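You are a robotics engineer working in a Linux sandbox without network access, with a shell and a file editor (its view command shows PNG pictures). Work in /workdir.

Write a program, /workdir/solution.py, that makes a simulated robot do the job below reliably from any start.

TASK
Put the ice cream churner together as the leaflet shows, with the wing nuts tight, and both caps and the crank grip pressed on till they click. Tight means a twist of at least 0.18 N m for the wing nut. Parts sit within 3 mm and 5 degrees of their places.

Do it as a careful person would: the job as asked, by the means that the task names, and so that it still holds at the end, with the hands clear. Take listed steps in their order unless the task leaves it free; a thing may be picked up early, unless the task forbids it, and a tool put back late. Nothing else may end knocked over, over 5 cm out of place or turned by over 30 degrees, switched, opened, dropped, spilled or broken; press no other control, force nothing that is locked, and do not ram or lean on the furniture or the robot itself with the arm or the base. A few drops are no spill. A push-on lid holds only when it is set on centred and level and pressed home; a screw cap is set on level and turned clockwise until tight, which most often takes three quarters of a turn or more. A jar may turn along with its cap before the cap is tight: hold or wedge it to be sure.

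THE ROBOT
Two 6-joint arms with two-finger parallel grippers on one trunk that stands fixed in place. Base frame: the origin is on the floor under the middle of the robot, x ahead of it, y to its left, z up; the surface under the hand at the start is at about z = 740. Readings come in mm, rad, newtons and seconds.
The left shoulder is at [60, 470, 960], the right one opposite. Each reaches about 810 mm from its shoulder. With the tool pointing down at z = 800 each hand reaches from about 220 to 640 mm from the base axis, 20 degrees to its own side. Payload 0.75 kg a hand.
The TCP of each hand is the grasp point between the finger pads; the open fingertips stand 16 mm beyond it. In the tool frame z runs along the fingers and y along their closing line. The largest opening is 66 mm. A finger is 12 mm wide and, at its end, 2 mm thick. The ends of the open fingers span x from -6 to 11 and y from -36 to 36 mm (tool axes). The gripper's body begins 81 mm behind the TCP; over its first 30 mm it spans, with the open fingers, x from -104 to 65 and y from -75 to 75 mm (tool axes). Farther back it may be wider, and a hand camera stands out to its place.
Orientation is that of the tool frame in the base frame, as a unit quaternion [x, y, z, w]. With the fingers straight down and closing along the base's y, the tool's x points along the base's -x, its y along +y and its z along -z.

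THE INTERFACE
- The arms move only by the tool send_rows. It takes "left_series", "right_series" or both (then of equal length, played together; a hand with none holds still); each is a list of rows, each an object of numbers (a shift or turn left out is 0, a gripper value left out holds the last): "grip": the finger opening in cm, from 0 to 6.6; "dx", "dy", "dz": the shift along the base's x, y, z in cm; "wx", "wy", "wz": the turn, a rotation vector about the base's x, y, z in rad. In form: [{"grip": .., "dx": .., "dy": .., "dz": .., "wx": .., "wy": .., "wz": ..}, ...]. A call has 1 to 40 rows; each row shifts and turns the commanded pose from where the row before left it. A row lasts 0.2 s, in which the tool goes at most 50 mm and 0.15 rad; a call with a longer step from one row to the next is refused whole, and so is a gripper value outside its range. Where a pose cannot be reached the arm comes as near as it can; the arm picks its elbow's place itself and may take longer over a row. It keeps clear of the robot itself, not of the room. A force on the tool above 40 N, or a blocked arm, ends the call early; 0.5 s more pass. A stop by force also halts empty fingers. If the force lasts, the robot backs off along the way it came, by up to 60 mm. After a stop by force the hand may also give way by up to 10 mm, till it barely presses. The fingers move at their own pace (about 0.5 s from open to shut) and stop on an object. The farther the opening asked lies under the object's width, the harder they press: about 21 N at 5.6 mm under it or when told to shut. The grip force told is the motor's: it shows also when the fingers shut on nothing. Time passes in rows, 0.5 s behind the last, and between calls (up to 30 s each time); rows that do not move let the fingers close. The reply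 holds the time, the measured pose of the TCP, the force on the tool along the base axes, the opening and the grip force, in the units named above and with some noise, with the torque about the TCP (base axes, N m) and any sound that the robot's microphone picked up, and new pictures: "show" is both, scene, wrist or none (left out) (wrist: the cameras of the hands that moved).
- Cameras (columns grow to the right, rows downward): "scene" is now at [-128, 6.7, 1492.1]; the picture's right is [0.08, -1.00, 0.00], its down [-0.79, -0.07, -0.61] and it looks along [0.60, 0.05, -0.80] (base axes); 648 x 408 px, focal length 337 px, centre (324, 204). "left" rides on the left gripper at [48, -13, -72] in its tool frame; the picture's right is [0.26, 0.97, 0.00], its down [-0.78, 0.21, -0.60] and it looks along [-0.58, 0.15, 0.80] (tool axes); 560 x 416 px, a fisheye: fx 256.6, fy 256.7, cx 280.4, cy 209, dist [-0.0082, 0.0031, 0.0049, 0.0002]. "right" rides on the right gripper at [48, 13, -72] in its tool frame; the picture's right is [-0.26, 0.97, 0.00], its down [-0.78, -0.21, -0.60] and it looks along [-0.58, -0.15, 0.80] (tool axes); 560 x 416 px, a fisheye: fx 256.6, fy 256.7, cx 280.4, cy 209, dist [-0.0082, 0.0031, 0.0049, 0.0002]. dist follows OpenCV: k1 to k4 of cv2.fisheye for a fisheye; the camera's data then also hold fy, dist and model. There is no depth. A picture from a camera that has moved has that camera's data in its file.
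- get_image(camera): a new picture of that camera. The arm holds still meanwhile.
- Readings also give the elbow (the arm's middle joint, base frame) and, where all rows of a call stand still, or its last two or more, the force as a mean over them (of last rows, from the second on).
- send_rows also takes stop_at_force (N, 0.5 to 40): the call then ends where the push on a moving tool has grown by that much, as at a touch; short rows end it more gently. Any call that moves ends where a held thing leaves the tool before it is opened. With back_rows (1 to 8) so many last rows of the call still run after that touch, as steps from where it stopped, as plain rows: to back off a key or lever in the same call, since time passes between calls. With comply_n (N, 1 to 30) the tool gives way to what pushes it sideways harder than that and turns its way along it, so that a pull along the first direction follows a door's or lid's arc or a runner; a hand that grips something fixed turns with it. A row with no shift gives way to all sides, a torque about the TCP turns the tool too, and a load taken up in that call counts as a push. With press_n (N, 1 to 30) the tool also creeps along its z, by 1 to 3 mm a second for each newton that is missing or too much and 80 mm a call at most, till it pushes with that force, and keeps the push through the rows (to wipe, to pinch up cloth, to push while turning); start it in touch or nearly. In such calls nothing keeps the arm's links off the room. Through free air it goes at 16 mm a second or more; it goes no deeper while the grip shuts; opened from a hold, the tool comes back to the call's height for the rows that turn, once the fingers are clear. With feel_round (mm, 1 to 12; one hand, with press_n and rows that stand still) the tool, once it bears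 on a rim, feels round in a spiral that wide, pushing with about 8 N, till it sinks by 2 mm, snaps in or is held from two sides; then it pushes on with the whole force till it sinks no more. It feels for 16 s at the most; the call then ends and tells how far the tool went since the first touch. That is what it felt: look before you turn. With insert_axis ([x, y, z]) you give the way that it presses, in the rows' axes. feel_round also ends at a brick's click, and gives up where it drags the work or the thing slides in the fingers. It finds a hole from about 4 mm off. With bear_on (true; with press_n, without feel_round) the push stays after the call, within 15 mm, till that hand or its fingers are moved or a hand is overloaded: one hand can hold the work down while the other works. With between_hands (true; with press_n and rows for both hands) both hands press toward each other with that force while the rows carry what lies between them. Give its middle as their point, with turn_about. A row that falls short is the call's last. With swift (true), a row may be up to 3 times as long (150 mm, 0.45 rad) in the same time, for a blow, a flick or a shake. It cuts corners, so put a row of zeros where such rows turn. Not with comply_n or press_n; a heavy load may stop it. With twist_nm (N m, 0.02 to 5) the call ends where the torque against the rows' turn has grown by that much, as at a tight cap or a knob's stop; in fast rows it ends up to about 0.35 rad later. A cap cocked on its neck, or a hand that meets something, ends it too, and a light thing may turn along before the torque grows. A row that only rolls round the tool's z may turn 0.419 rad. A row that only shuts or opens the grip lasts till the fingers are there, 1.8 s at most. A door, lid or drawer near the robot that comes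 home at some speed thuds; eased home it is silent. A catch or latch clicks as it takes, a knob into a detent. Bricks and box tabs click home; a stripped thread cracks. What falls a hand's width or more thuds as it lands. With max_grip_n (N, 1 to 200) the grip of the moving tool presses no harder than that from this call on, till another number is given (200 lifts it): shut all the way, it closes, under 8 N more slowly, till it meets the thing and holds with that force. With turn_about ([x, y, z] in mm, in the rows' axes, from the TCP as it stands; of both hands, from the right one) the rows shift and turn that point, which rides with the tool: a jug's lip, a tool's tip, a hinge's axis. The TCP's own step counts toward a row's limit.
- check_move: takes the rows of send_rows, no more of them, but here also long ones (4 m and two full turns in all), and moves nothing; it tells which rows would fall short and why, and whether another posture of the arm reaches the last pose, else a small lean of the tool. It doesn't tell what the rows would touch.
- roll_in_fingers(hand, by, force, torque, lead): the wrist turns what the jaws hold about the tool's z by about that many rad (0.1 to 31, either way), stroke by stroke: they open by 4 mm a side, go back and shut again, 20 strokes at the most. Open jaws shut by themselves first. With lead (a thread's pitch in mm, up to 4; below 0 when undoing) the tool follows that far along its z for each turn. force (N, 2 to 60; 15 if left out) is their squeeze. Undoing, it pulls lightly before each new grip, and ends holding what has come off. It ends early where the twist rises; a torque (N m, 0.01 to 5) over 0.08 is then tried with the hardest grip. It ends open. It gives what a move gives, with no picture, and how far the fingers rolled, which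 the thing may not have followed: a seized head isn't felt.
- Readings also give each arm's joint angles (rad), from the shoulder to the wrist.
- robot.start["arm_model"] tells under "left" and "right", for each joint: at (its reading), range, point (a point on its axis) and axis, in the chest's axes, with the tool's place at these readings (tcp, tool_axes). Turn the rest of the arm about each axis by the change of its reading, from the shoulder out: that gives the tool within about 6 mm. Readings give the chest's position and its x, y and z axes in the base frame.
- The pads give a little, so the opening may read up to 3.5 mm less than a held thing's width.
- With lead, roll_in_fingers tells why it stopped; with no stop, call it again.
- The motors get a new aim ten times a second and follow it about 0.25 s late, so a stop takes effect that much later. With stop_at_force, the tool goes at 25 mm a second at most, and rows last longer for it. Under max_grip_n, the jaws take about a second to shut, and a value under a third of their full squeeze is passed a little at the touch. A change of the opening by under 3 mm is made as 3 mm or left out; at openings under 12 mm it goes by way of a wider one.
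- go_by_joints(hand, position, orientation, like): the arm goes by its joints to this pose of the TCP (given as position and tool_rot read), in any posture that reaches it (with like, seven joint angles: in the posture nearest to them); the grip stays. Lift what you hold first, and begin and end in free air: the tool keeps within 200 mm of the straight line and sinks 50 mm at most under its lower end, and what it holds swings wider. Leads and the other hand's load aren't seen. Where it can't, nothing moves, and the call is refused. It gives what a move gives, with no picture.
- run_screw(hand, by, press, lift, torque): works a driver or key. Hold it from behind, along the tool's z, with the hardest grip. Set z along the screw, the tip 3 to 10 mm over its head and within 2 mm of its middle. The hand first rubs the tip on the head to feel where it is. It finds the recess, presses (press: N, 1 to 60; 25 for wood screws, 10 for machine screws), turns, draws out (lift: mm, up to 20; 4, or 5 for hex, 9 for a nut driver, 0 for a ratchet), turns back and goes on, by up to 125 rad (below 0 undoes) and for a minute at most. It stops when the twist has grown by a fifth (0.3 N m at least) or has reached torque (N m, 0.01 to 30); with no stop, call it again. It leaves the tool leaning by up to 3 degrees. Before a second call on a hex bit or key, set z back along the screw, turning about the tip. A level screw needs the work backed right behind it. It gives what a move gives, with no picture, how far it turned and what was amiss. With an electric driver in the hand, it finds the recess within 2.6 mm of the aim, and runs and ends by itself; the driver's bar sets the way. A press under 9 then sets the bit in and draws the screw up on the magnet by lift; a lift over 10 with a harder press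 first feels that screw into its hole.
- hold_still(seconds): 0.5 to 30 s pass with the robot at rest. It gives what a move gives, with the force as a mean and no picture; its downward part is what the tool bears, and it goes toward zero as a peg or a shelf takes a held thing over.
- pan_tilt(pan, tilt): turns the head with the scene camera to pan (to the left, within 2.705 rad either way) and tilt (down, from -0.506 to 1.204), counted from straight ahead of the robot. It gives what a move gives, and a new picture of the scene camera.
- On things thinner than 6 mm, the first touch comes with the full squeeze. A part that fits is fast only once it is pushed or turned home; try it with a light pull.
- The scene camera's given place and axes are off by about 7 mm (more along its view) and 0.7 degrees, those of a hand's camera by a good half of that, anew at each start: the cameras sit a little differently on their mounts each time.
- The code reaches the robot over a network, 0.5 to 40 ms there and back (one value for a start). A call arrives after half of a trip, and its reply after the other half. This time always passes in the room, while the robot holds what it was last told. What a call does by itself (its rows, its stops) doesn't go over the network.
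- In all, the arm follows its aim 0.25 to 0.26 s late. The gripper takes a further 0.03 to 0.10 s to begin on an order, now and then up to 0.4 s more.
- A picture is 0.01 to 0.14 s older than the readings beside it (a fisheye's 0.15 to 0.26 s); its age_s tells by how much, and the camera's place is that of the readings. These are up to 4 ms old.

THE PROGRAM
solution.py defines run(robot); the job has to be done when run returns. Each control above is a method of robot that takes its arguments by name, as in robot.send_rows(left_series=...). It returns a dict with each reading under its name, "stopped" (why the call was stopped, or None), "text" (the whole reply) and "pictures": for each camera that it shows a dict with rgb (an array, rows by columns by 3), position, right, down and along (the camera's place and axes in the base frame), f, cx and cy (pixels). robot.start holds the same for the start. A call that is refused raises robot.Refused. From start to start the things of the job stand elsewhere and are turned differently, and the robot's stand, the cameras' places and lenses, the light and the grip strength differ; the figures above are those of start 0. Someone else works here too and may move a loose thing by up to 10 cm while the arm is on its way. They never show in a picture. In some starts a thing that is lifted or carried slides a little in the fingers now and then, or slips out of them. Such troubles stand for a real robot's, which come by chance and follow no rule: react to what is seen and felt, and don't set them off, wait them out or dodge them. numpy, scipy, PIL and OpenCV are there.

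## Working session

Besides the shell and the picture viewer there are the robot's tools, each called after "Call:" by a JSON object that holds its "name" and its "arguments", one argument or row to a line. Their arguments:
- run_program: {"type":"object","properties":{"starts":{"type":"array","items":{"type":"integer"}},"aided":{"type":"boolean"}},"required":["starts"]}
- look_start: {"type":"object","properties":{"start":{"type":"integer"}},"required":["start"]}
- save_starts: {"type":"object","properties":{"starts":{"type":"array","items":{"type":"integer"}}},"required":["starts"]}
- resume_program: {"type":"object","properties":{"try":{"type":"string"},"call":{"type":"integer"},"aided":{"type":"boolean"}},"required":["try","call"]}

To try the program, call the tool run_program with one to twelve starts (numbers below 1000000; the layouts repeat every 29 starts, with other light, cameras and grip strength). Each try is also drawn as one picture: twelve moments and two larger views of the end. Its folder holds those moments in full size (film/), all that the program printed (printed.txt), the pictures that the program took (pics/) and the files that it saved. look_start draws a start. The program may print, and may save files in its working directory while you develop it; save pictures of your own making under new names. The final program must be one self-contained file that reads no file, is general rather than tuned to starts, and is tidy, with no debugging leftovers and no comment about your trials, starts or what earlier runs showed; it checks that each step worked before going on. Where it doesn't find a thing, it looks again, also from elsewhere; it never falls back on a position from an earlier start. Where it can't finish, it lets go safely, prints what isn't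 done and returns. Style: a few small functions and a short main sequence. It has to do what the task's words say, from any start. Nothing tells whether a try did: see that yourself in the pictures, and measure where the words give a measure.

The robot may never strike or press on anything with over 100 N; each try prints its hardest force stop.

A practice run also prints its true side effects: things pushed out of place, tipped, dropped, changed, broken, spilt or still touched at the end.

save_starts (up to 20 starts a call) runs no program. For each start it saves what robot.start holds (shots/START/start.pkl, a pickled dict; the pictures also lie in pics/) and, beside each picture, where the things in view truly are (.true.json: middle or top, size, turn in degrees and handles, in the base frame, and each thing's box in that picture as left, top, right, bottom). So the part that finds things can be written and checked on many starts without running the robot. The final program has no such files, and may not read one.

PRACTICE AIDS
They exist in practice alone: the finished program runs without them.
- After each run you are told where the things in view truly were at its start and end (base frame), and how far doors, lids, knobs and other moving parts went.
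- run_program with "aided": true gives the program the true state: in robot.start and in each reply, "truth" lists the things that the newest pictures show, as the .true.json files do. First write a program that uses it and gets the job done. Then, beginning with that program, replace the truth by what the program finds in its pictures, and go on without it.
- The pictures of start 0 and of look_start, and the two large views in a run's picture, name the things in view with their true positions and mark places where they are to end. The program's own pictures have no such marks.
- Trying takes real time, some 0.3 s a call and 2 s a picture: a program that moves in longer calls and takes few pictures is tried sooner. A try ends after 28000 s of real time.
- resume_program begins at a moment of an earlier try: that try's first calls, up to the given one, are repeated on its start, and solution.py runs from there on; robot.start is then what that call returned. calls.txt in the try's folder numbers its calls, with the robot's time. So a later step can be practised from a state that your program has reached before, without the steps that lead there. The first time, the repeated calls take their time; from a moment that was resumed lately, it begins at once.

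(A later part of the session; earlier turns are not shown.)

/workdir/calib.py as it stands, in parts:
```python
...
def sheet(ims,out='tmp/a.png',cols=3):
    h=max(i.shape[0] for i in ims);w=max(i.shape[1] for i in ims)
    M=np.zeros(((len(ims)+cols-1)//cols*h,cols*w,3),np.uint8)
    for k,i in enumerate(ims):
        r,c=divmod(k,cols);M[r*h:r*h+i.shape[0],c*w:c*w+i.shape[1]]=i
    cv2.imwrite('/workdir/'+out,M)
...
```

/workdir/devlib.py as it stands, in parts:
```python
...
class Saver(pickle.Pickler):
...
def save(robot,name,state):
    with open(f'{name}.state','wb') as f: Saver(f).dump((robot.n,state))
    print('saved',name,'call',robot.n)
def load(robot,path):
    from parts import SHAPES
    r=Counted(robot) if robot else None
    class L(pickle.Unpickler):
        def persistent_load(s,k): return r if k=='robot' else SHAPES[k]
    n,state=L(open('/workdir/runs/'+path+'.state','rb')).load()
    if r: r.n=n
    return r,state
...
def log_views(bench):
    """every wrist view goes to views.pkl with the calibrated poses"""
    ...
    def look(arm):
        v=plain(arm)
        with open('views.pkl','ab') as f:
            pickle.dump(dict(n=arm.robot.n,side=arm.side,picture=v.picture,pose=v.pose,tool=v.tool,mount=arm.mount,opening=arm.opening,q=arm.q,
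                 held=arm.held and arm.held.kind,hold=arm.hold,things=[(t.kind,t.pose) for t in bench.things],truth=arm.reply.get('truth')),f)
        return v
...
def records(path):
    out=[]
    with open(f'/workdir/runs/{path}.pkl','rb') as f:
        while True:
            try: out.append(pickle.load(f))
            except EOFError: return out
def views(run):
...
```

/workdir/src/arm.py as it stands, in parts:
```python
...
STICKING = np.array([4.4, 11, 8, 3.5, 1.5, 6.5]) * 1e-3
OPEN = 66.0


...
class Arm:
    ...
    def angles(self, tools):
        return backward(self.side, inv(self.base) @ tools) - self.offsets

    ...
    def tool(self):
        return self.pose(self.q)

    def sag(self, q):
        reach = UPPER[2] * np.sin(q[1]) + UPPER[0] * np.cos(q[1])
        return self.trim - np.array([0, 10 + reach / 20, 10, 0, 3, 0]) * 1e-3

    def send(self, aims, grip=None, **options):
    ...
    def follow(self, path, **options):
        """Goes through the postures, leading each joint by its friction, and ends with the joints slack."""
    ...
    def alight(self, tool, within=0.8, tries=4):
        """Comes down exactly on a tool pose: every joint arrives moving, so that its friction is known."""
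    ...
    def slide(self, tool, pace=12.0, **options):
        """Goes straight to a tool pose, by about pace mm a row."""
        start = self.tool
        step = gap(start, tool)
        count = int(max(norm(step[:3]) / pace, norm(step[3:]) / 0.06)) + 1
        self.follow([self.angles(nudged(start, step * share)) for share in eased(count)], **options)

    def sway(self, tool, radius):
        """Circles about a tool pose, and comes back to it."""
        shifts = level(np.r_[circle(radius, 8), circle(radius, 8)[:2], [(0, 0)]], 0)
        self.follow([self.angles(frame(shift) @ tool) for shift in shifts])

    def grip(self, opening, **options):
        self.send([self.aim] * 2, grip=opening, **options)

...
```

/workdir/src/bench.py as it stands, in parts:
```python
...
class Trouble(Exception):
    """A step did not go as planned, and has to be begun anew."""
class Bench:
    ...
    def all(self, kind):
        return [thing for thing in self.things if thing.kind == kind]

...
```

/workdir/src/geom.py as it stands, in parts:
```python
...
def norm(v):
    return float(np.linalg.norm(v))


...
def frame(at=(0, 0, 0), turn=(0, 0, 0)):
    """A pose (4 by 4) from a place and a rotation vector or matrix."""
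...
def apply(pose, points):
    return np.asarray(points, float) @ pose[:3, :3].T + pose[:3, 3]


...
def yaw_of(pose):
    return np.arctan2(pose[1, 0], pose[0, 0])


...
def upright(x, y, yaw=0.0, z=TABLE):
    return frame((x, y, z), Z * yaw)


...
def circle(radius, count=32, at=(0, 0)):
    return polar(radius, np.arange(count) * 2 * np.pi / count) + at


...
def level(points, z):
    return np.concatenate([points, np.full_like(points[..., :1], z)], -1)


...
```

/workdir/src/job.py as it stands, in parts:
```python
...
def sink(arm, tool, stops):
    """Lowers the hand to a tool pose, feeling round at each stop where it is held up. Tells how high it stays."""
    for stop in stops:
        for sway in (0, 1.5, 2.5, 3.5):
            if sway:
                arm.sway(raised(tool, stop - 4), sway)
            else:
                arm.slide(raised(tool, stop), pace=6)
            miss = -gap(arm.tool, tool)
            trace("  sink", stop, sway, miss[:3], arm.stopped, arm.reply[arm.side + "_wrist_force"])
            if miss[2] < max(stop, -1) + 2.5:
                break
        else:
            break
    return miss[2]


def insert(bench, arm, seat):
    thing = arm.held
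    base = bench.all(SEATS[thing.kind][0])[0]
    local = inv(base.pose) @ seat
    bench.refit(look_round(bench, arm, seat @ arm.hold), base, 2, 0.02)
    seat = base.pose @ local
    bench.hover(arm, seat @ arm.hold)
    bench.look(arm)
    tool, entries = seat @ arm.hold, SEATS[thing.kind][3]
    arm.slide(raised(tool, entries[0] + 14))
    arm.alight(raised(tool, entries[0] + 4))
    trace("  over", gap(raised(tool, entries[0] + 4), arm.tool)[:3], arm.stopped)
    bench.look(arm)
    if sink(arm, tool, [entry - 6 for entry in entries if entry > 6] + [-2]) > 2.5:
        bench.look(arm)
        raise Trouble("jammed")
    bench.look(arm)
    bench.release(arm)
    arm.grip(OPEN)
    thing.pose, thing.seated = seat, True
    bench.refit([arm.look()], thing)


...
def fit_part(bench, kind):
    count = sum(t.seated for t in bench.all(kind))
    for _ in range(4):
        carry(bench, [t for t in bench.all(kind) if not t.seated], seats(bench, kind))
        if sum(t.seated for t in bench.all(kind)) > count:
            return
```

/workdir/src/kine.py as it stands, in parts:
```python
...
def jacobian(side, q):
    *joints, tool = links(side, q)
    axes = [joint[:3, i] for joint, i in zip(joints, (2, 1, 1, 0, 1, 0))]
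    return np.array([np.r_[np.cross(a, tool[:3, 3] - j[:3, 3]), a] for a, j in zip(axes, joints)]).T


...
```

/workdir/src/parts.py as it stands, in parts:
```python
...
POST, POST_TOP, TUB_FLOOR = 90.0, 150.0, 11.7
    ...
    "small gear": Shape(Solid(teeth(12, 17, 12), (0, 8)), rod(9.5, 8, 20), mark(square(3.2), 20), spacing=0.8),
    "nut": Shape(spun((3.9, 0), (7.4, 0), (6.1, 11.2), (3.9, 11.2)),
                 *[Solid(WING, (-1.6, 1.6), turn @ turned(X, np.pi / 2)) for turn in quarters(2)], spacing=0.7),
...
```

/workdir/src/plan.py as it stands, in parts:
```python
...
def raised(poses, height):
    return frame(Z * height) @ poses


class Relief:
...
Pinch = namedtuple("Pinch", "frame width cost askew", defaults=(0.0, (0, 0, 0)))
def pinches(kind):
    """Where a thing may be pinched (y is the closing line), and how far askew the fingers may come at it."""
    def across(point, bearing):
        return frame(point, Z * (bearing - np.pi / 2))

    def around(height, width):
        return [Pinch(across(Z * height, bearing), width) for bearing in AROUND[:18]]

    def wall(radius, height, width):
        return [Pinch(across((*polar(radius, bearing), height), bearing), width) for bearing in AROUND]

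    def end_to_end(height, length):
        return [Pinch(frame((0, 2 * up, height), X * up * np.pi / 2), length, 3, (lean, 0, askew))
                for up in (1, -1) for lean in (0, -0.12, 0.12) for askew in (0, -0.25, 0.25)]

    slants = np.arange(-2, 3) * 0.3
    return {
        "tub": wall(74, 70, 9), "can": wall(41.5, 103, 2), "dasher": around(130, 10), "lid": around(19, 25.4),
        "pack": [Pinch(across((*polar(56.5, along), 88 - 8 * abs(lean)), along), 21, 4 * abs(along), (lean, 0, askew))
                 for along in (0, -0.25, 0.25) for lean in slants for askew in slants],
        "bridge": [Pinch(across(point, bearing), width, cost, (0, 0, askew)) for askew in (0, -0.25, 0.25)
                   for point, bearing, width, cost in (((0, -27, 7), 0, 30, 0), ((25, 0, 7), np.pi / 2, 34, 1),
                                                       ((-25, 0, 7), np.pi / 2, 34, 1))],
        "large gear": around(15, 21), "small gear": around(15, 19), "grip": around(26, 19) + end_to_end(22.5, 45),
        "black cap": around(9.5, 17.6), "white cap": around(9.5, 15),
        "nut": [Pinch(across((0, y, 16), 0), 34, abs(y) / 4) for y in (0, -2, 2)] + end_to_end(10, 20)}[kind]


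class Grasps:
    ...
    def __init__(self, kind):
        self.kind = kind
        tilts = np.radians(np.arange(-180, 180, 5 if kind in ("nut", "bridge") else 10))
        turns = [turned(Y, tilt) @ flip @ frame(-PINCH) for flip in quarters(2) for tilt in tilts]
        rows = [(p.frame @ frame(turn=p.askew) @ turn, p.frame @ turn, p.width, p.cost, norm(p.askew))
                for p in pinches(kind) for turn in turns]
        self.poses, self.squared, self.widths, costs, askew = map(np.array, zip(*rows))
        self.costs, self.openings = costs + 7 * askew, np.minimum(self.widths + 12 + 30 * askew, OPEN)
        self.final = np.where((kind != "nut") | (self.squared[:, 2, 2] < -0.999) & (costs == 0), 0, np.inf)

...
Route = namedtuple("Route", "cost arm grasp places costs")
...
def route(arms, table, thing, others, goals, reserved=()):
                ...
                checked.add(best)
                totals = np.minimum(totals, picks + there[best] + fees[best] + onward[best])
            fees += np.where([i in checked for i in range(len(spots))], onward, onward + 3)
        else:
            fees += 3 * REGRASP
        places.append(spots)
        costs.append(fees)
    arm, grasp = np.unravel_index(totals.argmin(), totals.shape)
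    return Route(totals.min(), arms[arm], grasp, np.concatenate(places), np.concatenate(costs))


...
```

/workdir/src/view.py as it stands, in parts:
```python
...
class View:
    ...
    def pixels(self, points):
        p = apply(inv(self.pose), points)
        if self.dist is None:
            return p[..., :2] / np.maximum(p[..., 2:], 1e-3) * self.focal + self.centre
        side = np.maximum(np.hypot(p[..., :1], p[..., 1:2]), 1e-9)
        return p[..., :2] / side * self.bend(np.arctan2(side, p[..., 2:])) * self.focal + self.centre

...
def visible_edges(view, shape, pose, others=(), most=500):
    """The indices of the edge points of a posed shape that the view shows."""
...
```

```bash
cd /workdir && head -20 runs/022_start5/printed.txt; cat > k2.py <<'E'
from devlib import *
from arm import *
R=[r for r in records('022_start5/sends') if len(r['aims'])==5]
for block in (R[:20],R[20:]):
    print(block[0]['q'])
    A=[];B=[]
    for r in block:
        J=jacobian(r['side'],r['q']).copy(); J[:3]/=1000
        A.append(r['aims'][-1]-r['q']); B.append(-J.T@r['w'])
    A,B=map(np.array,(A,B))
    for j in range(6):
        M=np.c_[A[:,j],np.ones(len(A))]; c=np.linalg.lstsq(M,B[:,j],rcond=None)[0]
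        print(j,'Nm/rad',c,'res',round((M@c-B[:,j]).std(),3),'spread',round(B[:,j].std(),3))
E
python3 k2.py
```

```text
(0, 0, -4) [ 0.16 -1.32  1.32] [-0.4, 0.0, 1.9] [0.01, -0.06, 0.06] [ -4.85 -11.08 -11.92   4.06  14.06  -9.32] None
(0, 0, -8) [-1.1  -0.96 -0.66] [-2.2, 0.6, 3.5] [-0.06, -0.09, 0.0] [ -3.97 -11.22  -8.49   3.79  12.59  -9.84] None
(0, 0, -12) [-1.1  -0.84 -0.84] [-3.6, -0.3, 8.2] [0.0, -0.07, -0.04] [ -4.31  -6.26  -5.4    4.01  12.9  -10.12] None
(0, 0, -16) [-1.07 -0.75 -0.87] [0.2, -0.5, 11.7] [0.04, -0.06, 0.07] [ -6.08  -0.97  -2.09   8.72  12.5  -14.31] None
(0, 0, -20) [-1.03 -0.77 -0.96] [1.6, -0.9, 14.9] [0.01, 0.11, -0.04] [ -5.16   4.61   0.25   5.96  14.37 -12.77] None
(3, 0, -20) [-0.96 -0.78 -0.98] [-1.8, 0.0, 16.9] [0.01, 0.23, 0.06] [  0.74   2.9   -5.65  10.81   1.6  -12.82] None
(6, 0, -20) [-0.87 -0.8  -0.98] [-5.6, -0.1, 20.8] [0.28, 0.57, 0.12] [  6.68   1.21 -11.5   15.47 -11.12 -14.77] None
(0, 0, -20) [-1.06 -0.8  -0.86] [-0.9, -0.9, 12.9] [0.01, -0.11, 0.0] [ -5.01   5.91  -1.84   5.89  17.59 -14.69] None
(-3, 0, -20) [-1.08 -0.7  -0.86] [3.5, -1.5, 11.5] [-0.09, -0.22, -0.1] [-11.62   7.87   3.45   2.43  31.45 -16.58] None
(-6, 0, -20) [-1.5  -0.75 -0.87] [7.4, -1.9, 10.9] [-0.02, -0.33, -0.04] [-17.76   9.52   9.32   0.29  42.91 -18.74] None
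(0, 0, -20) [-1.43 -0.7  -0.94] [-1.1, -1.7, 16.3] [0.01, 0.09, -0.03] [ -4.96   4.13   1.35   6.38  10.46 -16.93] None
(0, 3, -20) [-1.47 -0.61 -0.92] [0.3, -4.1, 13.8] [-0.12, -0.09, -0.01] [  7.41   5.49   3.62  11.43  18.35 -18.53] None
(0, 6, -20) [-1.4  -0.49 -0.99] [1.2, -6.6, 12.7] [-0.23, -0.13, -0.06] [ 20.22   6.26   6.62  14.45  25.61 -10.53] None
(0, 0, -20) [-1.52 -0.7  -0.94] [0.0, -0.4, 16.9] [0.05, 0.0, -0.04] [ -4.86   4.24   1.13   6.42  10.44 -16.89] None
(0, -3, -20) [-1.59 -0.7  -0.86] [-1.3, 2.1, 14.8] [0.04, -0.06, -0.13] [-16.81   3.65  -2.15  -0.14   3.37 -19.91] None
(0, -6, -20) [-1.57 -0.93 -0.87] [-1.8, 6.0, 18.2] [0.19, 0.1, -0.1] [-27.37   2.92  -5.66  -9.58  -2.16 -14.95] None
(0, 0, -20) [-1.49 -0.64 -0.97] [1.8, -1.0, 15.8] [0.05, 0.08, -0.05] [ -6.41   4.86  -0.37  10.71  13.1  -19.83] None
(0, 0, -12) [-1.5  -0.73 -0.85] [-0.5, -1.3, 9.2] [0.01, -0.01, 0.01] [ -6.2   -5.68  -6.69  10.68  13.07 -19.75] None
(0, 0, -4) [-1.58 -0.74 -0.66] [0.1, -0.4, 0.6] [0.01, -0.06, -0.02] [ -5.69 -15.96 -13.16   9.38  12.63 -20.2 ] None
(0, 0, 0) [-1.11 -0.06 -0.53] [-0.9, 0.6, -0.9] [-0.02, 0.03, -0.06] [ -6.03 -21.04 -16.31   3.3   12.83 -19.4 ] None
[-0.46  0.46  2.06 -0.09  0.59 -0.07]
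0 Nm/rad [68.07  0.6 ] res 0.24 spread 0.691
1 Nm/rad [246.35   4.33] res 0.653 spread 2.15
2 Nm/rad [231.23   2.85] res 0.585 spread 1.642
3 Nm/rad [43.75 -0.15] res 0.126 spread 0.274
4 Nm/rad [60.41 -0.76] res 0.222 spread 0.71
5 Nm/rad [5.77 0.07] res 0.063 spread 0.066
[-0.46  0.4   2.06 -0.09  0.67 -0.06]
0 Nm/rad [71.17  0.8 ] res 0.319 spread 0.831
1 Nm/rad [252.94   4.59] res 0.571 spread 3.301
2 Nm/rad [232.36   2.28] res 0.449 spread 2.856
3 Nm/rad [ 2.28 -0.15] res 0.117 spread 0.122
4 Nm/rad [81.68 -0.19] res 0.456 spread 1.129
5 Nm/rad [-1.22 -0.16] res 0.089 spread 0.091
```

```bash
cd /workdir
python3 - <<'E'
s=open('src/arm.py').read()
s=s.replace('''OPEN = 66.0
''','''STIFFNESS = np.array([70, 250, 230, 45, 70, 10]) * 1e3
OPEN = 66.0
''')
a=s.index('    def sway('); b=s.index('    def grip(')
s=s[:a]+'''    def bearing(self, q, force):
        """The aim that keeps the arm in a posture while it pushes straight down on something."""
        push = -jacobian(self.side, q + self.offsets)[2] * force / STIFFNESS
        return q + self.sag(q) + push

    def press(self, tool, force, sway=0.0):
        """Pushes straight down at a tool pose, circling about it by sway mm."""
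        shifts = level(np.r_[circle(sway, 8), circle(sway, 8)[:2], np.zeros((2, 2))], 0)
        aims = [self.bearing(self.angles(frame(shift) @ tool), force) for shift in shifts[0 if sway else 8:]]
        self.send([self.aim + (aims[0] - self.aim) * share for share in (0.35, 0.7)] + aims)

    def roll(self, angle, pace=0.4, **options):
        """Turns the last joint alone."""
        count = int(abs(angle) / pace) + 1
        self.send([self.aim + np.eye(6)[5] * angle * (k + 1) / count for k in range(count)], **options)

'''+s[b:]
open('src/arm.py','w').write(s)
s=open('src/plan.py').read()
s=s.replace('''"nut": [Pinch(across((0, y, 16), 0), 34, abs(y) / 4) for y in (0, -2, 2)] + end_to_end(10, 20)}[kind]''',
'''"nut": [Pinch(across((0, y, z), 0), 34, abs(y) / 4) for y, z in ((0, 16), (2, 16), (-2, 16), (2.7, 9), (-2.7, 9))]
        + end_to_end(10, 20)}[kind]''')
s=s.replace('''self.final = np.where((kind != "nut") | (self.squared[:, 2, 2] < -0.999) & (costs == 0), 0, np.inf)''',
'''coaxial = (self.squared[:, 2, 2] < -0.999) & (np.hypot(*self.squared[:, :2, 3].T) < 0.3)
        self.final = np.where(coaxial | (kind != "nut"), 0, np.inf)''')
s=s.replace('''    return Route(totals.min(), arms[arm], grasp, np.concatenate(places), np.concatenate(costs))''','''    costs[0] += grasps.final[grasp]
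    return Route(totals.min(), arms[arm], grasp, np.concatenate(places), np.concatenate(costs))''')
open('src/plan.py','w').write(s)
s=open('src/job.py').read()
s=s.replace("arm.sway(raised(tool, stop - 4), sway)","arm.press(raised(tool, miss[2] - 1), 8, sway)")
s=s.replace('''    if sink(arm, tool,''','''    if thing.kind == "nut":
        raise Trouble("dev")
    if sink(arm, tool,''')
open('src/job.py','w').write(s)
E
cat > solution.py <<'E'
import sys; sys.path.insert(0,'/workdir')
from devlib import *
from job import *
def run(robot):
    robot,bench=load(robot,'021_start5/bridge'); log_views(bench)
    try: fit_part(bench,'nut')
    except Trouble as e: print(e)
    save(robot,'nut',bench)
E
```

```text
(no output)
```

Call:
{"name": "resume_program", "arguments": {
  "try": "021_start5",
  "call": 278
}}

```text
start 5: the program ran to its end; ended at 783 s after 61 calls; force stops 0; side effects: ch nut1 is still touched; picture: runs/023_start5/film.png
truly, at the start (base frame, mm): churn tub middle [325.0, 117.0, 823.0], turned -166.0 degrees; cold pack middle [513.0, 512.0, 789.0], turned -180.0 degrees; cold pack middle [361.0, 560.0, 789.0], turned -32.0 degrees; cold pack middle [556.0, 394.0, 789.0], turned 128.0 degrees; cold pack middle [467.0, 275.0, 789.0], turned 129.0 degrees; churn can middle [395.0, 439.0, 797.0], turned 8.0 degrees; churn dasher middle [246.0, 289.0, 826.0], turned 177.0 degrees; churn lid middle [240.0, 470.0, 753.0], turned -116.0 degrees; churn bridge middle [472.0, -157.0, 773.0], turned -83.0 degrees; small gear middle [521.0, 47.0, 750.0], turned 56.0 degrees; large gear middle [345.0, -238.0, 754.0], turned -1.0 degrees; wing nut middle [265.0, -362.0, 746.0], turned 109.0 degrees; wing nut middle [290.0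, -91.0, 746.0], turned 53.0 degrees; white shaft cap middle [411.0, -12.0, 748.0], turned -27.0 degrees; black axle cap middle [371.0, -340.0, 748.0], turned 75.0 degrees; wooden crank grip middle [304.0, -150.0, 749.0], turned -178.0 degrees
truly, at the end (base frame, mm): churn tub middle [273.0, 42.0, 823.0], turned -163.0 degrees; cold pack middle [296.0, 87.0, 801.0], turned 62.0 degrees; cold pack middle [318.0, 16.0, 801.0], turned -28.0 degrees; cold pack middle [251.0, -5.0, 801.0], turned -117.0 degrees; cold pack middle [227.0, 65.0, 801.0], turned 154.0 degrees; churn can middle [273.0, 41.0, 809.0], turned 121.0 degrees; churn dasher middle [273.0, 41.0, 842.0], turned -73.0 degrees; churn lid middle [273.0, 41.0, 874.0], turned 59.0 degrees; churn bridge middle [282.0, 15.0, 906.0], turned 17.0 degrees; small gear middle [521.0, 47.0, 750.0], turned 56.0 degrees; large gear middle [345.0, -238.0, 754.0], turned -1.0 degrees; wing nut middle [265.0, -362.0, 746.0], turned 109.0 degrees; wing nut middle [188.0, 12.0, 918.0], turned 108.0 degrees; black axle cap middle [371.0, -340.0, 748.0], turned 75.0 degrees; wooden crank grip middle [304.0, -150.0, 749.0], turned -178.0 degrees
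carry nut right 18.27 [287.43 -88.61 746.13]
  see nut 0.78 [ 0.27  0.28  1.05  0.27  1.05 -0.34]
  shut 32.6 34 [-0.18 -0.11  0.06] None
  hold 0.75 [-0.58  0.17 -1.05  3.22  1.46 -0.98]
  hold 0.74 [ 0.06  0.2  -0.01  0.2  -0.75 -1.17]
  see nut 0.6 [-0.16  0.07  0.67  0.03  0.3   1.98]
carry nut right 16.45 [342.06 -82.57 750.67]
  see nut 0.53 [ 0.45 -0.42  0.03  0.62 -0.03 -1.53]
  shut 32.6 34 [ 0.13 -0.07 -0.29] None
  hold 0.52 [ 0.34 -0.66 -0.8  -0.1  -0.24  0.46]
  hold 0.59 [ 0.07 -0.08  0.01 -0.14 -0.1   0.08]
  see nut 0.62 [ 0.3  -0.3  -0.39 -0.25  0.27 -0.42]
carry nut right 1.64 [ 426.59 -417.17  749.61]
  see nut 0.58 [ 0.02  0.28  0.22 -0.    0.09  0.12]
  shut 32.6 34 [0.87 0.34 1.4 ] None
  hold 0.58 [ 0.04 -0.13  0.16  0.31 -0.69 -0.15]
  hold 0.65 [ 0.19 -0.08  0.39 -0.27  0.27 -0.04]
  hold 0.65 [-0.02 -0.03 -0.   -0.13  0.05  0.15]
  see bridge 0.81 [ 0.14 -0.64  0.26  0.32  0.21  0.1 ]
  hold 0.65 [ 0.06  0.09  0.11  0.37  0.04 -0.36]
  over [ 0.2  -0.44 -1.16] None
  hold 0.63 [0.02 0.01 0.04 0.09 0.02 0.06]
dev
saved nut call 339
```

```bash
cd /workdir && cat > v.py <<'E'
# v.py RUN KINDS CALLS... : overlay of the believed poses on logged views
from devlib import *
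from calib import draw,sheet
from job import *
V=views(sys.argv[1]); kinds=sys.argv[2].split(',')
if len(sys.argv)<4: print([(n,v.held) for n,v in V.items()]); sys.exit()
ims=[]
for n in sys.argv[3:]:
    v=V[int(n)]; items=[]
    T=[(k,p) for k,p in v.things if k==kinds[0]]
    k,p=min(T,key=lambda t:norm(t[1][:3,3]-v.tool[:3,3]))
    if v.held==k: p=v.tool@inv(v.hold)
    items=[(SHAPES[k],p)]
    A=v.pixels(apply(p,SHAPES[k].points)); c=(A.min(0)+A.max(0))/2; r=(A.max(0)-A.min(0)).max()/2+int(os.environ.get('PAD',25)); size=int(os.environ.get('SIZE',520))
    items+=[(SHAPES[k],v.tool@inv(v.hold) if v.held==k else p) for k,p in v.things if k in kinds[1:]]
    s=size/(2*r); lo=c-r
    im=cv2.warpAffine(v.rgb[...,::-1].copy(),np.array([[s,0,-lo[0]*s],[0,s,-lo[1]*s]]),(size,size),flags=cv2.INTER_CUBIC)
    if not os.environ.get('RAW'):
      for (S,p),col in zip(items,[(255,0,255),(0,255,255),(0,255,0),(255,255,0),(0,0,255)]*5):
        for q in v.pixels(apply(p,S.points[visible_edges(v,S,p,[o for o in items if o[1] is not p],3000)])): cv2.circle(im,tuple(np.round((q-lo)*s*16).astype(int)),12,col,-1,cv2.LINE_AA,4)
    cv2.putText(im,n,(4,14),0,0.5,(0,255,255),1); ims.append(im)
sheet(ims,cols=min(3,len(ims)))
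E
python3 v.py 023_start5 nut
```

```text
[(282, None), (290, 'nut'), (293, 'nut'), (300, None), (304, None), (310, 'nut'), (312, 'nut'), (319, None), (322, None), (328, 'nut'), (331, 'nut'), (333, 'nut'), (335, 'nut'), (339, 'nut')]
```

```bash
cd /workdir && PAD=45 python3 v.py 023_start5 nut,tub,bridge 290 304 310 331 335 339
```

```text
(no output)
```

View /workdir/tmp/a.png

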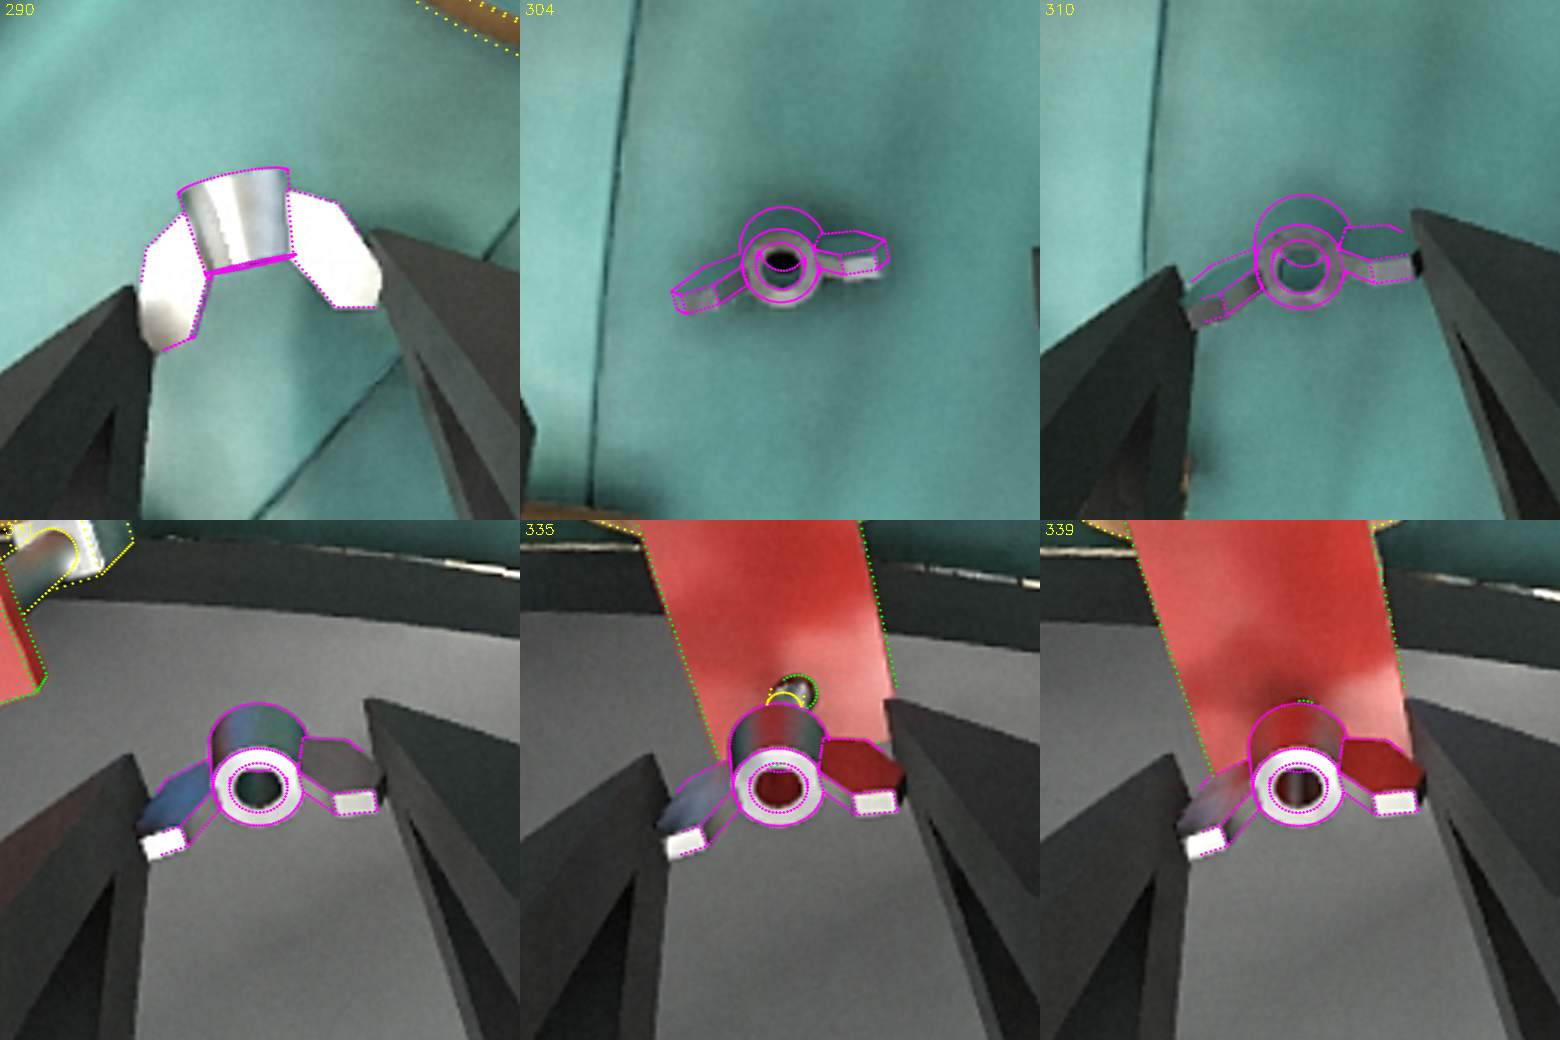

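```bash
cd /workdir && sed -i 's/spun((3.9, 0), (7.4, 0), (6.1, 11.2), (3.9, 11.2))/spun((3.2, 0), (7.4, 0), (6.1, 11.2), (3.2, 11.2))/' src/parts.py && cat > solution.py <<'E'
import sys; sys.path.insert(0,'/workdir')
from devlib import *
from job import *
def run(robot):
    robot,bench=load(robot,'023_start5/nut'); log_views(bench)
    arm=bench.arms[1]; b=bench.all('bridge')[0].pose; nut=arm.held
    stud=min((apply(b,(s*POST,0,4)) for s in (1,-1)),key=lambda p:norm(p-arm.tool[:3,3]))
    seat=upright(*stud[:2],yaw_of(arm.tool@inv(arm.hold)),TABLE+POST_TOP+8)
    tool=seat@arm.hold; print(arm.q, arm.hold)
    def say(w): print(w,-gap(arm.tool,tool)[:3],'lag',(arm.aim-arm.q)*1e3,'q6',round(arm.q[5],2),arm.reply['right_wrist_force'],arm.reply['right_moment'],arm.opening,arm.stopped,arm.reply.get('sound'),[l for l in arm.reply['text'].split('\n') if 'ound' in l or 'click' in l])
    arm.slide(raised(tool,22)); arm.alight(raised(tool,12)); say('over'); bench.look(arm)
    for h in (7,4,1):
        arm.slide(raised(tool,h),pace=3); say(h)
    bench.look(arm); save(robot,'on',(bench,tool))
    print(arm.reply.keys())
    for k in range(12):
        for i in range(2):
            arm.roll(np.pi/2,0.27,twist_nm=0.25); say('roll')
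            if arm.stopped: break
        if arm.stopped: break
        if k%3==0: bench.look(arm)
        arm.grip(44); arm.roll(-np.pi); arm.grip(0); say('again')
    bench.look(arm)
E
```

```text
(no output)
```

Call:
{"name": "resume_program", "arguments": {
  "try": "023_start5",
  "call": 339
}}

```text
start 5: the program ran to its end; ended at 894 s after 72 calls; force stops 0; side effects: ch tub is still touched; ch nut1 is still touched; picture: runs/024_start5/film.png
truly, at the start (base frame, mm): churn tub middle [325.0, 117.0, 823.0], turned -166.0 degrees; cold pack middle [513.0, 512.0, 789.0], turned -180.0 degrees; cold pack middle [361.0, 560.0, 789.0], turned -32.0 degrees; cold pack middle [556.0, 394.0, 789.0], turned 128.0 degrees; cold pack middle [467.0, 275.0, 789.0], turned 129.0 degrees; churn can middle [395.0, 439.0, 797.0], turned 8.0 degrees; churn dasher middle [246.0, 289.0, 826.0], turned 177.0 degrees; churn lid middle [240.0, 470.0, 753.0], turned -116.0 degrees; churn bridge middle [472.0, -157.0, 773.0], turned -83.0 degrees; small gear middle [521.0, 47.0, 750.0], turned 56.0 degrees; large gear middle [345.0, -238.0, 754.0], turned -1.0 degrees; wing nut middle [265.0, -362.0, 746.0], turned 109.0 degrees; wing nut middle [290.0, -91.0, 746.0], turned 53.0 degrees; white shaft cap middle [411.0, -12.0, 748.0], turned -27.0 degrees; black axle cap middle [371.0, -340.0, 748.0], turned 75.0 degrees; wooden crank grip middle [304.0, -150.0, 749.0], turned -178.0 degrees
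truly, at the end (base frame, mm): churn tub middle [272.0, 42.0, 823.0], turned -161.0 degrees; cold pack middle [295.0, 88.0, 801.0], turned 64.0 degrees; cold pack middle [318.0, 18.0, 801.0], turned -27.0 degrees; cold pack middle [251.0, -6.0, 801.0], turned -115.0 degrees; cold pack middle [226.0, 65.0, 801.0], turned 154.0 degrees; churn can middle [272.0, 41.0, 809.0], turned 122.0 degrees; churn dasher middle [272.0, 41.0, 842.0], turned -71.0 degrees; churn lid middle [272.0, 41.0, 874.0], turned 61.0 degrees; churn bridge middle [281.0, 17.0, 908.0], turned 19.0 degrees; small gear middle [521.0, 47.0, 750.0], turned 56.0 degrees; large gear middle [345.0, -238.0, 754.0], turned -1.0 degrees; wing nut middle [265.0, -362.0, 746.0], turned 109.0 degrees; wing nut middle [187.0, 13.0, 907.0], turned -151.0 degrees; black axle cap middle [371.0, -340.0, 748.0], turned 75.0 degrees; wooden crank grip middle [304.0, -150.0, 749.0], turned -178.0 degrees
7] [-0.01, 0.0, 0.11] 30.9 None None []
roll [ 0.39 -1.64 -1.29] lag [  0.39 -20.57 -17.54  -1.55   3.28  11.41] q6 1.05 [0.5, 3.8, 0.0] [-0.17, 0.07, 0.09] 30.6 None None []
  hold 0.74 [-0.32 -0.02  0.24  0.14  0.02  3.72]
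again [ 1.98 -1.04  0.11] lag [  0.91 -20.26 -13.38   4.27   2.48  -0.16] q6 -2.08 [0.9, 2.2, -0.4] [-0.02, 0.05, -0.09] 30.9 None None []
roll [ 1.03 -2.55 -0.7 ] lag [  1.47 -20.74 -15.26  -0.08  -3.39  17.84] q6 -0.52 [-1.5, -6.5, -0.4] [0.04, 0.04, 0.15] 30.9 None None []
roll [-0.64 -1.85 -0.98] lag [ -1.13 -21.47 -14.96  -2.57  -2.2   16.56] q6 1.05 [-0.3, -1.4, -0.1] [-0.14, 0.02, 0.07] 30.9 None None []
again [ 0.58 -1.03 -0.43] lag [ -0.74 -20.99 -13.96   1.52   1.74   3.83] q6 -2.08 [0.1, 2.6, -0.2] [-0.16, 0.0, -0.12] 30.9 None None []
roll [ 0.51 -1.25 -1.22] lag [ -0.4  -21.64 -15.53   0.61   2.82   9.41] q6 -0.51 [-0.3, -1.3, -0.2] [-0.04, 0.1, 0.11] 30.9 None None []
roll [ 0.78 -1.71 -1.69] lag [  0.63 -22.28 -16.01  -0.09   1.69  23.45] q6 1.04 [0.0, -3.9, -1.9] [0.05, -0.15, 0.17] 30.6 None None []
again [11.79 -2.38 -0.43] lag [ 18.49 -22.04 -11.95   9.56   7.04   2.78] q6 -2.08 [4.0, 1.4, 0.0] [0.05, 0.1, -0.06] 2.0 None None []
roll [ 4.18 -5.95 -0.78] lag [  6.02 -21.61 -14.22   8.   -17.24  16.51] q6 -0.52 [2.6, 3.7, 3.5] [-0.4, 0.06, 0.15] 2.0 None None []
roll [-9.91  1.17 -0.76] lag [-16.65 -21.87 -13.75 -12.56   0.16  24.58] q6 1.04 [-3.4, -1.0, -0.5] [-0.05, -0.01, 0.14] 2.0 None None []
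  hold 0.0 [0. 0. 0. 0. 0. 0.]
again [-0.59 -0.41 -0.43] lag [ -4.16 -20.85 -14.28   3.75   3.68   1.33] q6 -2.08 [0.7, 8.4, 1.5] [-0.2, -0.02, -0.04] 12.2 None None []
roll [ 0.2  -0.13 -0.25] lag [ -2.48 -20.81 -13.69   3.04   5.24  20.43] q6 -0.53 [-0.1, -3.0, 0.2] [0.15, -0.09, 0.12] 12.2 None None []
roll [ 2.48 -1.2  -0.44] lag [  3.81 -21.73 -12.6   -0.49   1.68  21.23] q6 1.04 [0.8, 0.2, -0.2] [0.06, -0.03, 0.12] 12.2 None None []
again [ 2.82 -0.62 -0.1 ] lag [  2.02 -20.35 -13.93   5.14   6.3    3.24] q6 -2.08 [0.3, -1.4, 0.0] [0.21, 0.01, -0.05] 11.9 None None []
roll [ 1.34 -3.35 -0.29] lag [  2.11 -20.41 -14.45   0.76  -7.98  19.51] q6 -0.52 [-1.2, -4.3, 0.6] [0.05, 0.03, 0.1] 11.9 None None []
roll [-1.76 -1.86 -0.42] lag [ -2.78 -20.93 -14.01  -3.95  -4.97  20.98] q6 1.05 [0.2, 4.6, 2.6] [-0.27, -0.01, 0.1] 11.9 None None []
again [ 1.44 -0.69  0.01] lag [ -1.32 -19.59 -14.95   6.91   5.42   2.21] q6 -2.08 [1.7, 4.0, 0.6] [-0.18, -0.03, 0.01] 11.9 None None []
  hold 0.72 [-1.36  0.01 -4.07  0.58  2.25 -0.15]
```

```bash
cd /workdir && cut -c1-200 runs/024_start5/printed.txt | head -48; python3 v.py 024_start5 nut
```

```text
[ 1.32  0.47  1.36 -0.02  1.2  -2.12] [[ 0.   -1.   -0.    0.2 ]
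 [-1.   -0.   -0.02  1.08]
 [ 0.02  0.   -1.   22.19]
 [ 0.    0.    0.    1.  ]]
over [-0.29  0.09 11.29] lag [-4.29 -6.8  -7.5  -2.06  6.1  -2.73] q6 -2.08 [-0.3, -0.9, 2.4] [0.08, -0.06, -0.03] 32.6 None None []
  hold 0.77 [ 0.03  0.02  0.04  0.02 -0.13  0.17]
7 [ 1.45  0.83 10.7 ] lag [  1.68 -15.96  -4.96  -2.92  -0.47   6.09] q6 -2.08 [0.4, 3.5, 1.8] [-0.09, 0.01, 0.01] 32.6 None None []
4 [-0.17  0.32  5.73] lag [ -0.49 -16.97  -9.95  -4.63   1.54   3.84] q6 -2.08 [-0.4, -2.8, -1.8] [-0.07, 0.07, 0.01] 32.6 None None []
1 [-0.07  0.42  5.71] lag [ -0.91 -13.81  -5.27  -3.38  -4.59   3.77] q6 -2.08 [0.5, 5.2, 8.0] [-0.25, 0.15, 0.0] 32.6 None None []
  hold 0.76 [-0.34 -0.16 -0.29 -0.14  0.52 -0.09]
saved on call 346
dict_keys(['stopped', 'text', 't', 'left_position', 'left_tool_rot', 'left_wrist_force', 'left_mean force', 'left_moment', 'left_opening', 'left_grip_force', 'left_joint angles', 'left_elbow', 'right_
roll [0.37 1.13 5.57] lag [ -1.68 -13.01  -7.18  -0.02   1.68  15.42] q6 -0.52 [1.6, 3.9, 4.5] [-0.19, 0.11, 0.11] 32.6 None None []
roll [1.27 0.83 5.14] lag [ -1.28 -13.28  -8.23   3.83   2.66  14.94] q6 1.05 [1.1, 5.6, 2.9] [-0.03, -0.01, 0.06] 32.6 None None []
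  hold 0.69 [-0.85 -0.18  0.54 -0.3   2.28  0.96]
again [0.15 0.06 2.98] lag [ -1.62 -13.73 -14.75   0.17   6.2   -1.05] q6 -2.07 [0.2, 2.6, -0.2] [-0.09, 0.08, 0.0] 31.6 None None []
roll [0.45 0.27 2.16] lag [ -1.32 -14.01 -17.09   0.73  10.69  17.53] q6 -0.52 [2.0, 4.5, -0.3] [-0.16, 0.01, 0.11] 31.3 None None []
roll [ 1.06 -0.61  1.72] lag [ -0.53 -14.63 -17.49   2.76   7.81  13.62] q6 1.05 [-0.1, -2.0, 0.1] [-0.03, -0.1, 0.09] 30.9 None None []
again [ 0.1  -1.21  1.98] lag [ -1.33 -14.76 -16.38   0.72   2.3   -1.82] q6 -2.07 [0.0, 1.4, 1.7] [-0.13, 0.07, -0.12] 31.3 None None []
roll [ 0.44 -0.99  1.48] lag [ -0.43 -15.7  -16.46  -0.14   4.11  14.23] q6 -0.52 [0.7, -1.9, -0.7] [-0.17, 0.01, 0.04] 30.9 None None []
roll [ 1.42 -1.39  0.95] lag [  0.68 -16.55 -16.82   2.45   3.94  15.7 ] q6 1.05 [0.4, 2.8, -0.7] [-0.2, -0.08, 0.1] 30.9 None None []
again [ 1.12 -1.39  1.16] lag [  0.01 -16.94 -15.45   2.62   1.86  -4.01] q6 -2.07 [0.0, -1.6, -0.8] [0.16, 0.06, -0.12] 30.9 None None []
roll [ 0.79 -1.92  0.58] lag [  0.42 -17.65 -16.18   0.59   0.01  10.9 ] q6 -0.52 [-0.6, -4.0, -0.2] [0.02, 0.07, 0.11] 30.9 None None []
roll [ 0.19 -1.87  0.2 ] lag [  0.17 -17.87 -17.09  -1.77   0.8   13.88] q6 1.05 [-0.7, -6.0, -0.7] [-0.14, -0.02, 0.12] 30.9 None None []
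  hold 0.7 [ 1.3   0.53  3.24  0.1  -0.63  2.86]
again [ 1.22 -1.48  0.54] lag [ -0.06 -17.86 -16.03   3.44   2.44  -6.17] q6 -2.07 [1.1, 6.1, 2.4] [-0.16, 0.07, -0.11] 30.9 None None []
roll [ 0.81 -1.77  0.08] lag [ -0.05 -18.1  -17.15   1.78   2.09  15.7 ] q6 -0.52 [1.5, 4.2, -0.7] [-0.1, -0.01, 0.12] 30.9 None None []
roll [ 0.28 -1.77 -0.38] lag [  0.25 -19.02 -17.11  -1.6    1.63  13.41] q6 1.05 [-1.6, -5.5, -0.6] [-0.2, 0.07, 0.06] 30.6 None None []
again [ 1.01 -1.46  0.27] lag [  0.45 -18.29 -16.15   1.06   2.57   0.83] q6 -2.08 [0.5, 1.8, 0.3] [0.07, 0.04, -0.08] 30.9 None None []
roll [ 0.78 -1.77 -0.2 ] lag [  0.6  -18.68 -17.08  -0.05   2.12  17.22] q6 -0.52 [-0.4, -5.6, 0.8] [0.0, 0.12, 0.11] 30.9 None None []
roll [ 0.48 -1.56 -0.7 ] lag [  0.86 -19.78 -16.86  -2.42   2.76  14.28] q6 1.05 [0.0, 5.1, 1.1] [-0.22, 0.03, 0.07] 30.9 None None []
again [ 1.09 -1.3  -0.43] lag [  0.89 -19.14 -17.07   0.21   4.87   1.12] q6 -2.08 [1.6, 5.2, 0.9] [-0.15, 0.07, 0.0] 30.9 None None []
roll [ 0.69 -1.82 -0.88] lag [  0.9  -19.89 -17.33  -1.16   2.33  11.23] q6 -0.52 [-1.2, -4.9, 0.7] [-0.01, 0.0, 0.11] 30.9 None None []
roll [ 0.39 -1.64 -1.29] lag [  0.39 -20.57 -17.54  -1.55   3.28  11.41] q6 1.05 [0.5, 3.8, 0.0] [-0.17, 0.07, 0.09] 30.6 None None []
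  hold 0.74 [-0.32 -0.02  0.24  0.14  0.02  3.72]
again [ 1.98 -1.04  0.11] lag [  0.91 -20.26 -13.38   4.27   2.48  -0.16] q6 -2.08 [0.9, 2.2, -0.4] [-0.02, 0.05, -0.09] 30.9 None None []
roll [ 1.03 -2.55 -0.7 ] lag [  1.47 -20.74 -15.26  -0.08  -3.39  17.84] q6 -0.52 [-1.5, -6.5, -0.4] [0.04, 0.04, 0.15] 30.9 None None []
roll [-0.64 -1.85 -0.98] lag [ -1.13 -21.47 -14.96  -2.57  -2.2   16.56] q6 1.05 [-0.3, -1.4, -0.1] [-0.14, 0.02, 0.07] 30.9 None None []
again [ 0.58 -1.03 -0.43] lag [ -0.74 -20.99 -13.96   1.52   1.74   3.83] q6 -2.08 [0.1, 2.6, -0.2] [-0.16, 0.0, -0.12] 30.9 None None []
roll [ 0.51 -1.25 -1.22] lag [ -0.4  -21.64 -15.53   0.61   2.82   9.41] q6 -0.51 [-0.3, -1.3, -0.2] [-0.04, 0.1, 0.11] 30.9 None None []
roll [ 0.78 -1.71 -1.69] lag [  0.63 -22.28 -16.01  -0.09   1.69  23.45] q6 1.04 [0.0, -3.9, -1.9] [0.05, -0.15, 0.17] 30.6 None None []
again [11.79 -2.38 -0.43] lag [ 18.49 -22.04 -11.95   9.56   7.04   2.78] q6 -2.08 [4.0, 1.4, 0.0] [0.05, 0.1, -0.06] 2.0 None None []
roll [ 4.18 -5.95 -0.78] lag [  6.02 -21.61 -14.22   8.   -17.24  16.51] q6 -0.52 [2.6, 3.7, 3.5] [-0.4, 0.06, 0.15] 2.0 None None []
roll [-9.91  1.17 -0.76] lag [-16.65 -21.87 -13.75 -12.56   0.16  24.58] q6 1.04 [-3.4, -1.0, -0.5] [-0.05, -0.01, 0.14] 2.0 None None []
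  hold 0.0 [0. 0. 0. 0. 0. 0.]
again [-0.59 -0.41 -0.43] lag [ -4.16 -20.85 -14.28   3.75   3.68   1.33] q6 -2.08 [0.7, 8.4, 1.5] [-0.2, -0.02, -0.04] 12.2 None None []
roll [ 0.2  -0.13 -0.25] lag [ -2.48 -20.81 -13.69   3.04   5.24  20.43] q6 -0.53 [-0.1, -3.0, 0.2] [0.15, -0.09, 0.12] 12.2 None None []
roll [ 2.48 -1.2  -0.44] lag [  3.81 -21.73 -12.6   -0.49   1.68  21.23] q6 1.04 [0.8, 0.2, -0.2] [0.06, -0.03, 0.12] 12.2 None None []
[(342, 'nut'), (346, 'nut'), (349, 'nut'), (365, 'nut'), (381, 'nut'), (397, 'nut'), (411, 'nut')]
```

```bash
cd /workdir && RAW=1 PAD=70 python3 v.py 024_start5 nut 346 349 365 381 397 411; sed -n 380,398p runs/024_start5/calls.txt
```

```text
380 845.6 s send_rows
381 846.3 s send_rows
382 847.6 s send_rows
383 849.9 s send_rows
384 851.1 s send_rows
385 853.2 s send_rows
386 854.9 s send_rows
387 856.1 s send_rows
388 858.2 s send_rows
389 859.4 s send_rows
390 861.6 s send_rows
391 863.3 s send_rows
392 864.5 s send_rows
393 866.6 s send_rows
394 867.8 s send_rows
395 870.4 s send_rows
396 872.1 s send_rows
397 872.9 s send_rows
398 874.0 s send_rows
```

View /workdir/tmp/a.png

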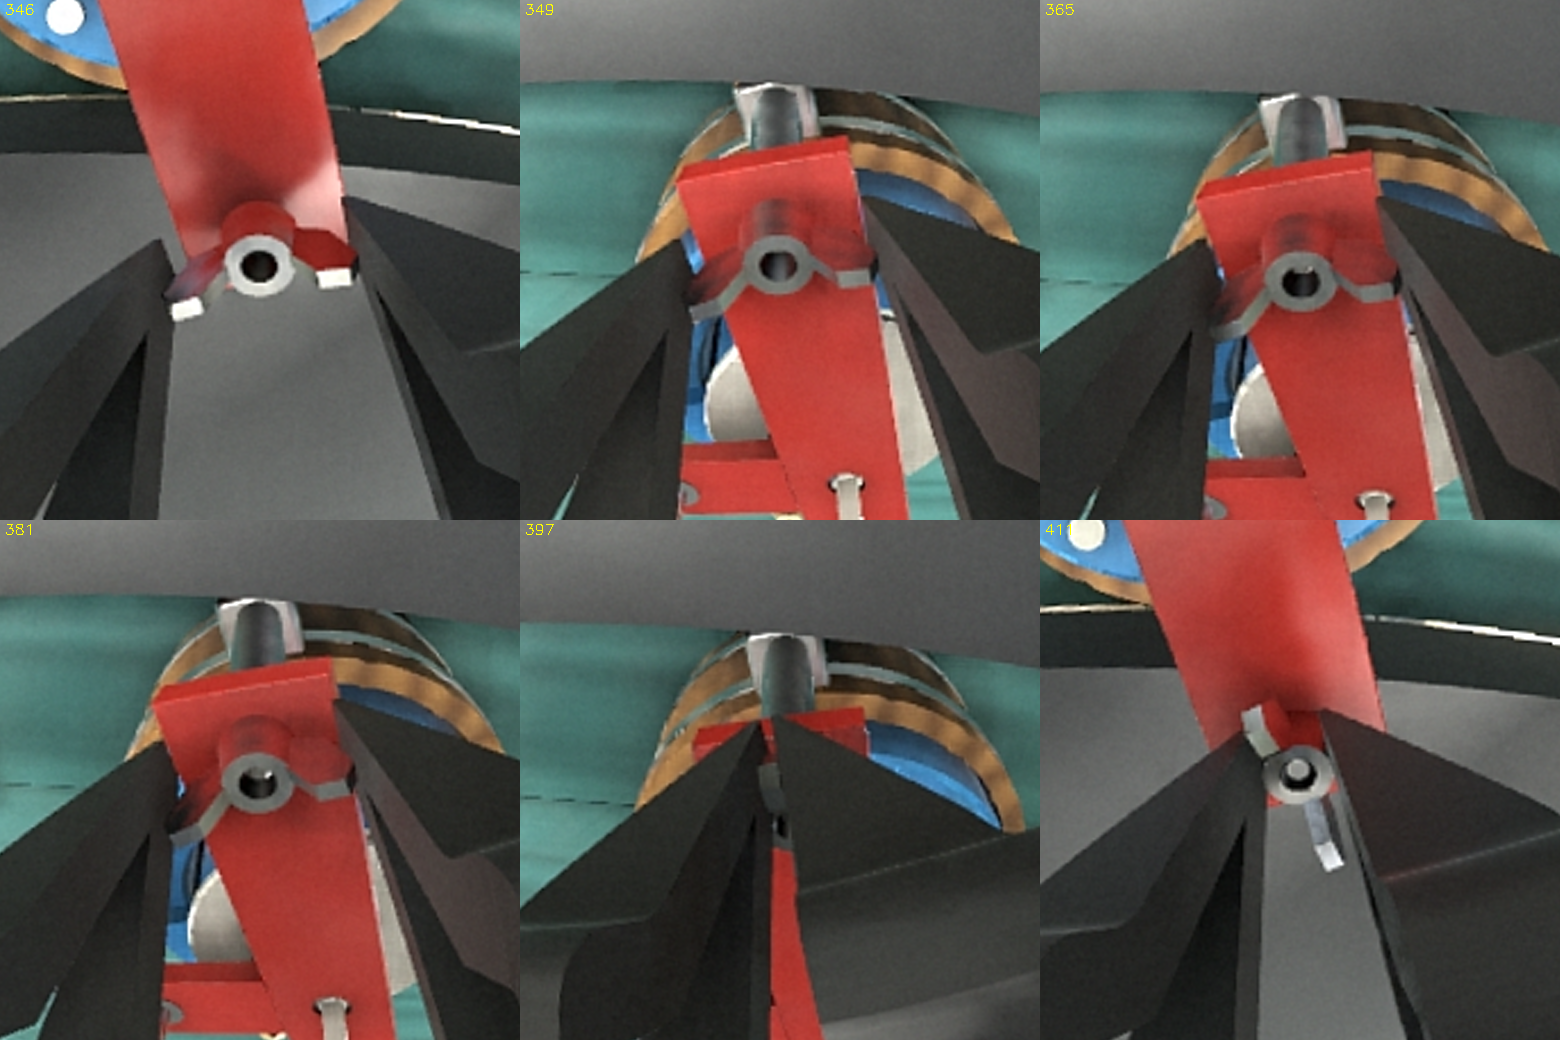

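```bash
cd /workdir && cat > solution.py <<'E'
import sys; sys.path.insert(0,'/workdir')
from devlib import *
from job import *
def run(robot):
    robot,(bench,tool)=load(robot,'024_start5/on'); log_views(bench)
    arm=bench.arms[1]
    def say(w): print(w,-gap(arm.tool,tool)[:3],'lag',round((arm.aim-arm.q)[5]*1e3),'q6',round(arm.q[5],2),arm.reply['right_moment'][2],arm.opening,arm.stopped,[l for l in arm.reply['text'].split('\n') if 'ound' in l or 'click' in l or 'crack' in l])
    arm.roll(4.6); say('first')
    q=arm.angles(tool); q[5]=arm.q[5]; arm.held=None
    arm.grip(46); arm.follow([q]); arm.roll(-1.5*np.pi); say('back')
    for k in range(14):
        arm.grip(0)
        if k<8: arm.roll(np.pi,twist_nm=0.25); say('roll')
        else:
            if k==8: save(robot,'near',(bench,tool))
            for i in range(8):
                arm.roll(np.pi/8,0.1); say('  slow')
                if (arm.aim-arm.q)[5]>0.045: break
            else: i=9
            if i<9: break
        if arm.stopped: break
        arm.grip(46); arm.roll(-np.pi)
    arm.look(); arm.roll(-0.05); arm.grip(46); arm.look()
E
```

```text
(no output)
```

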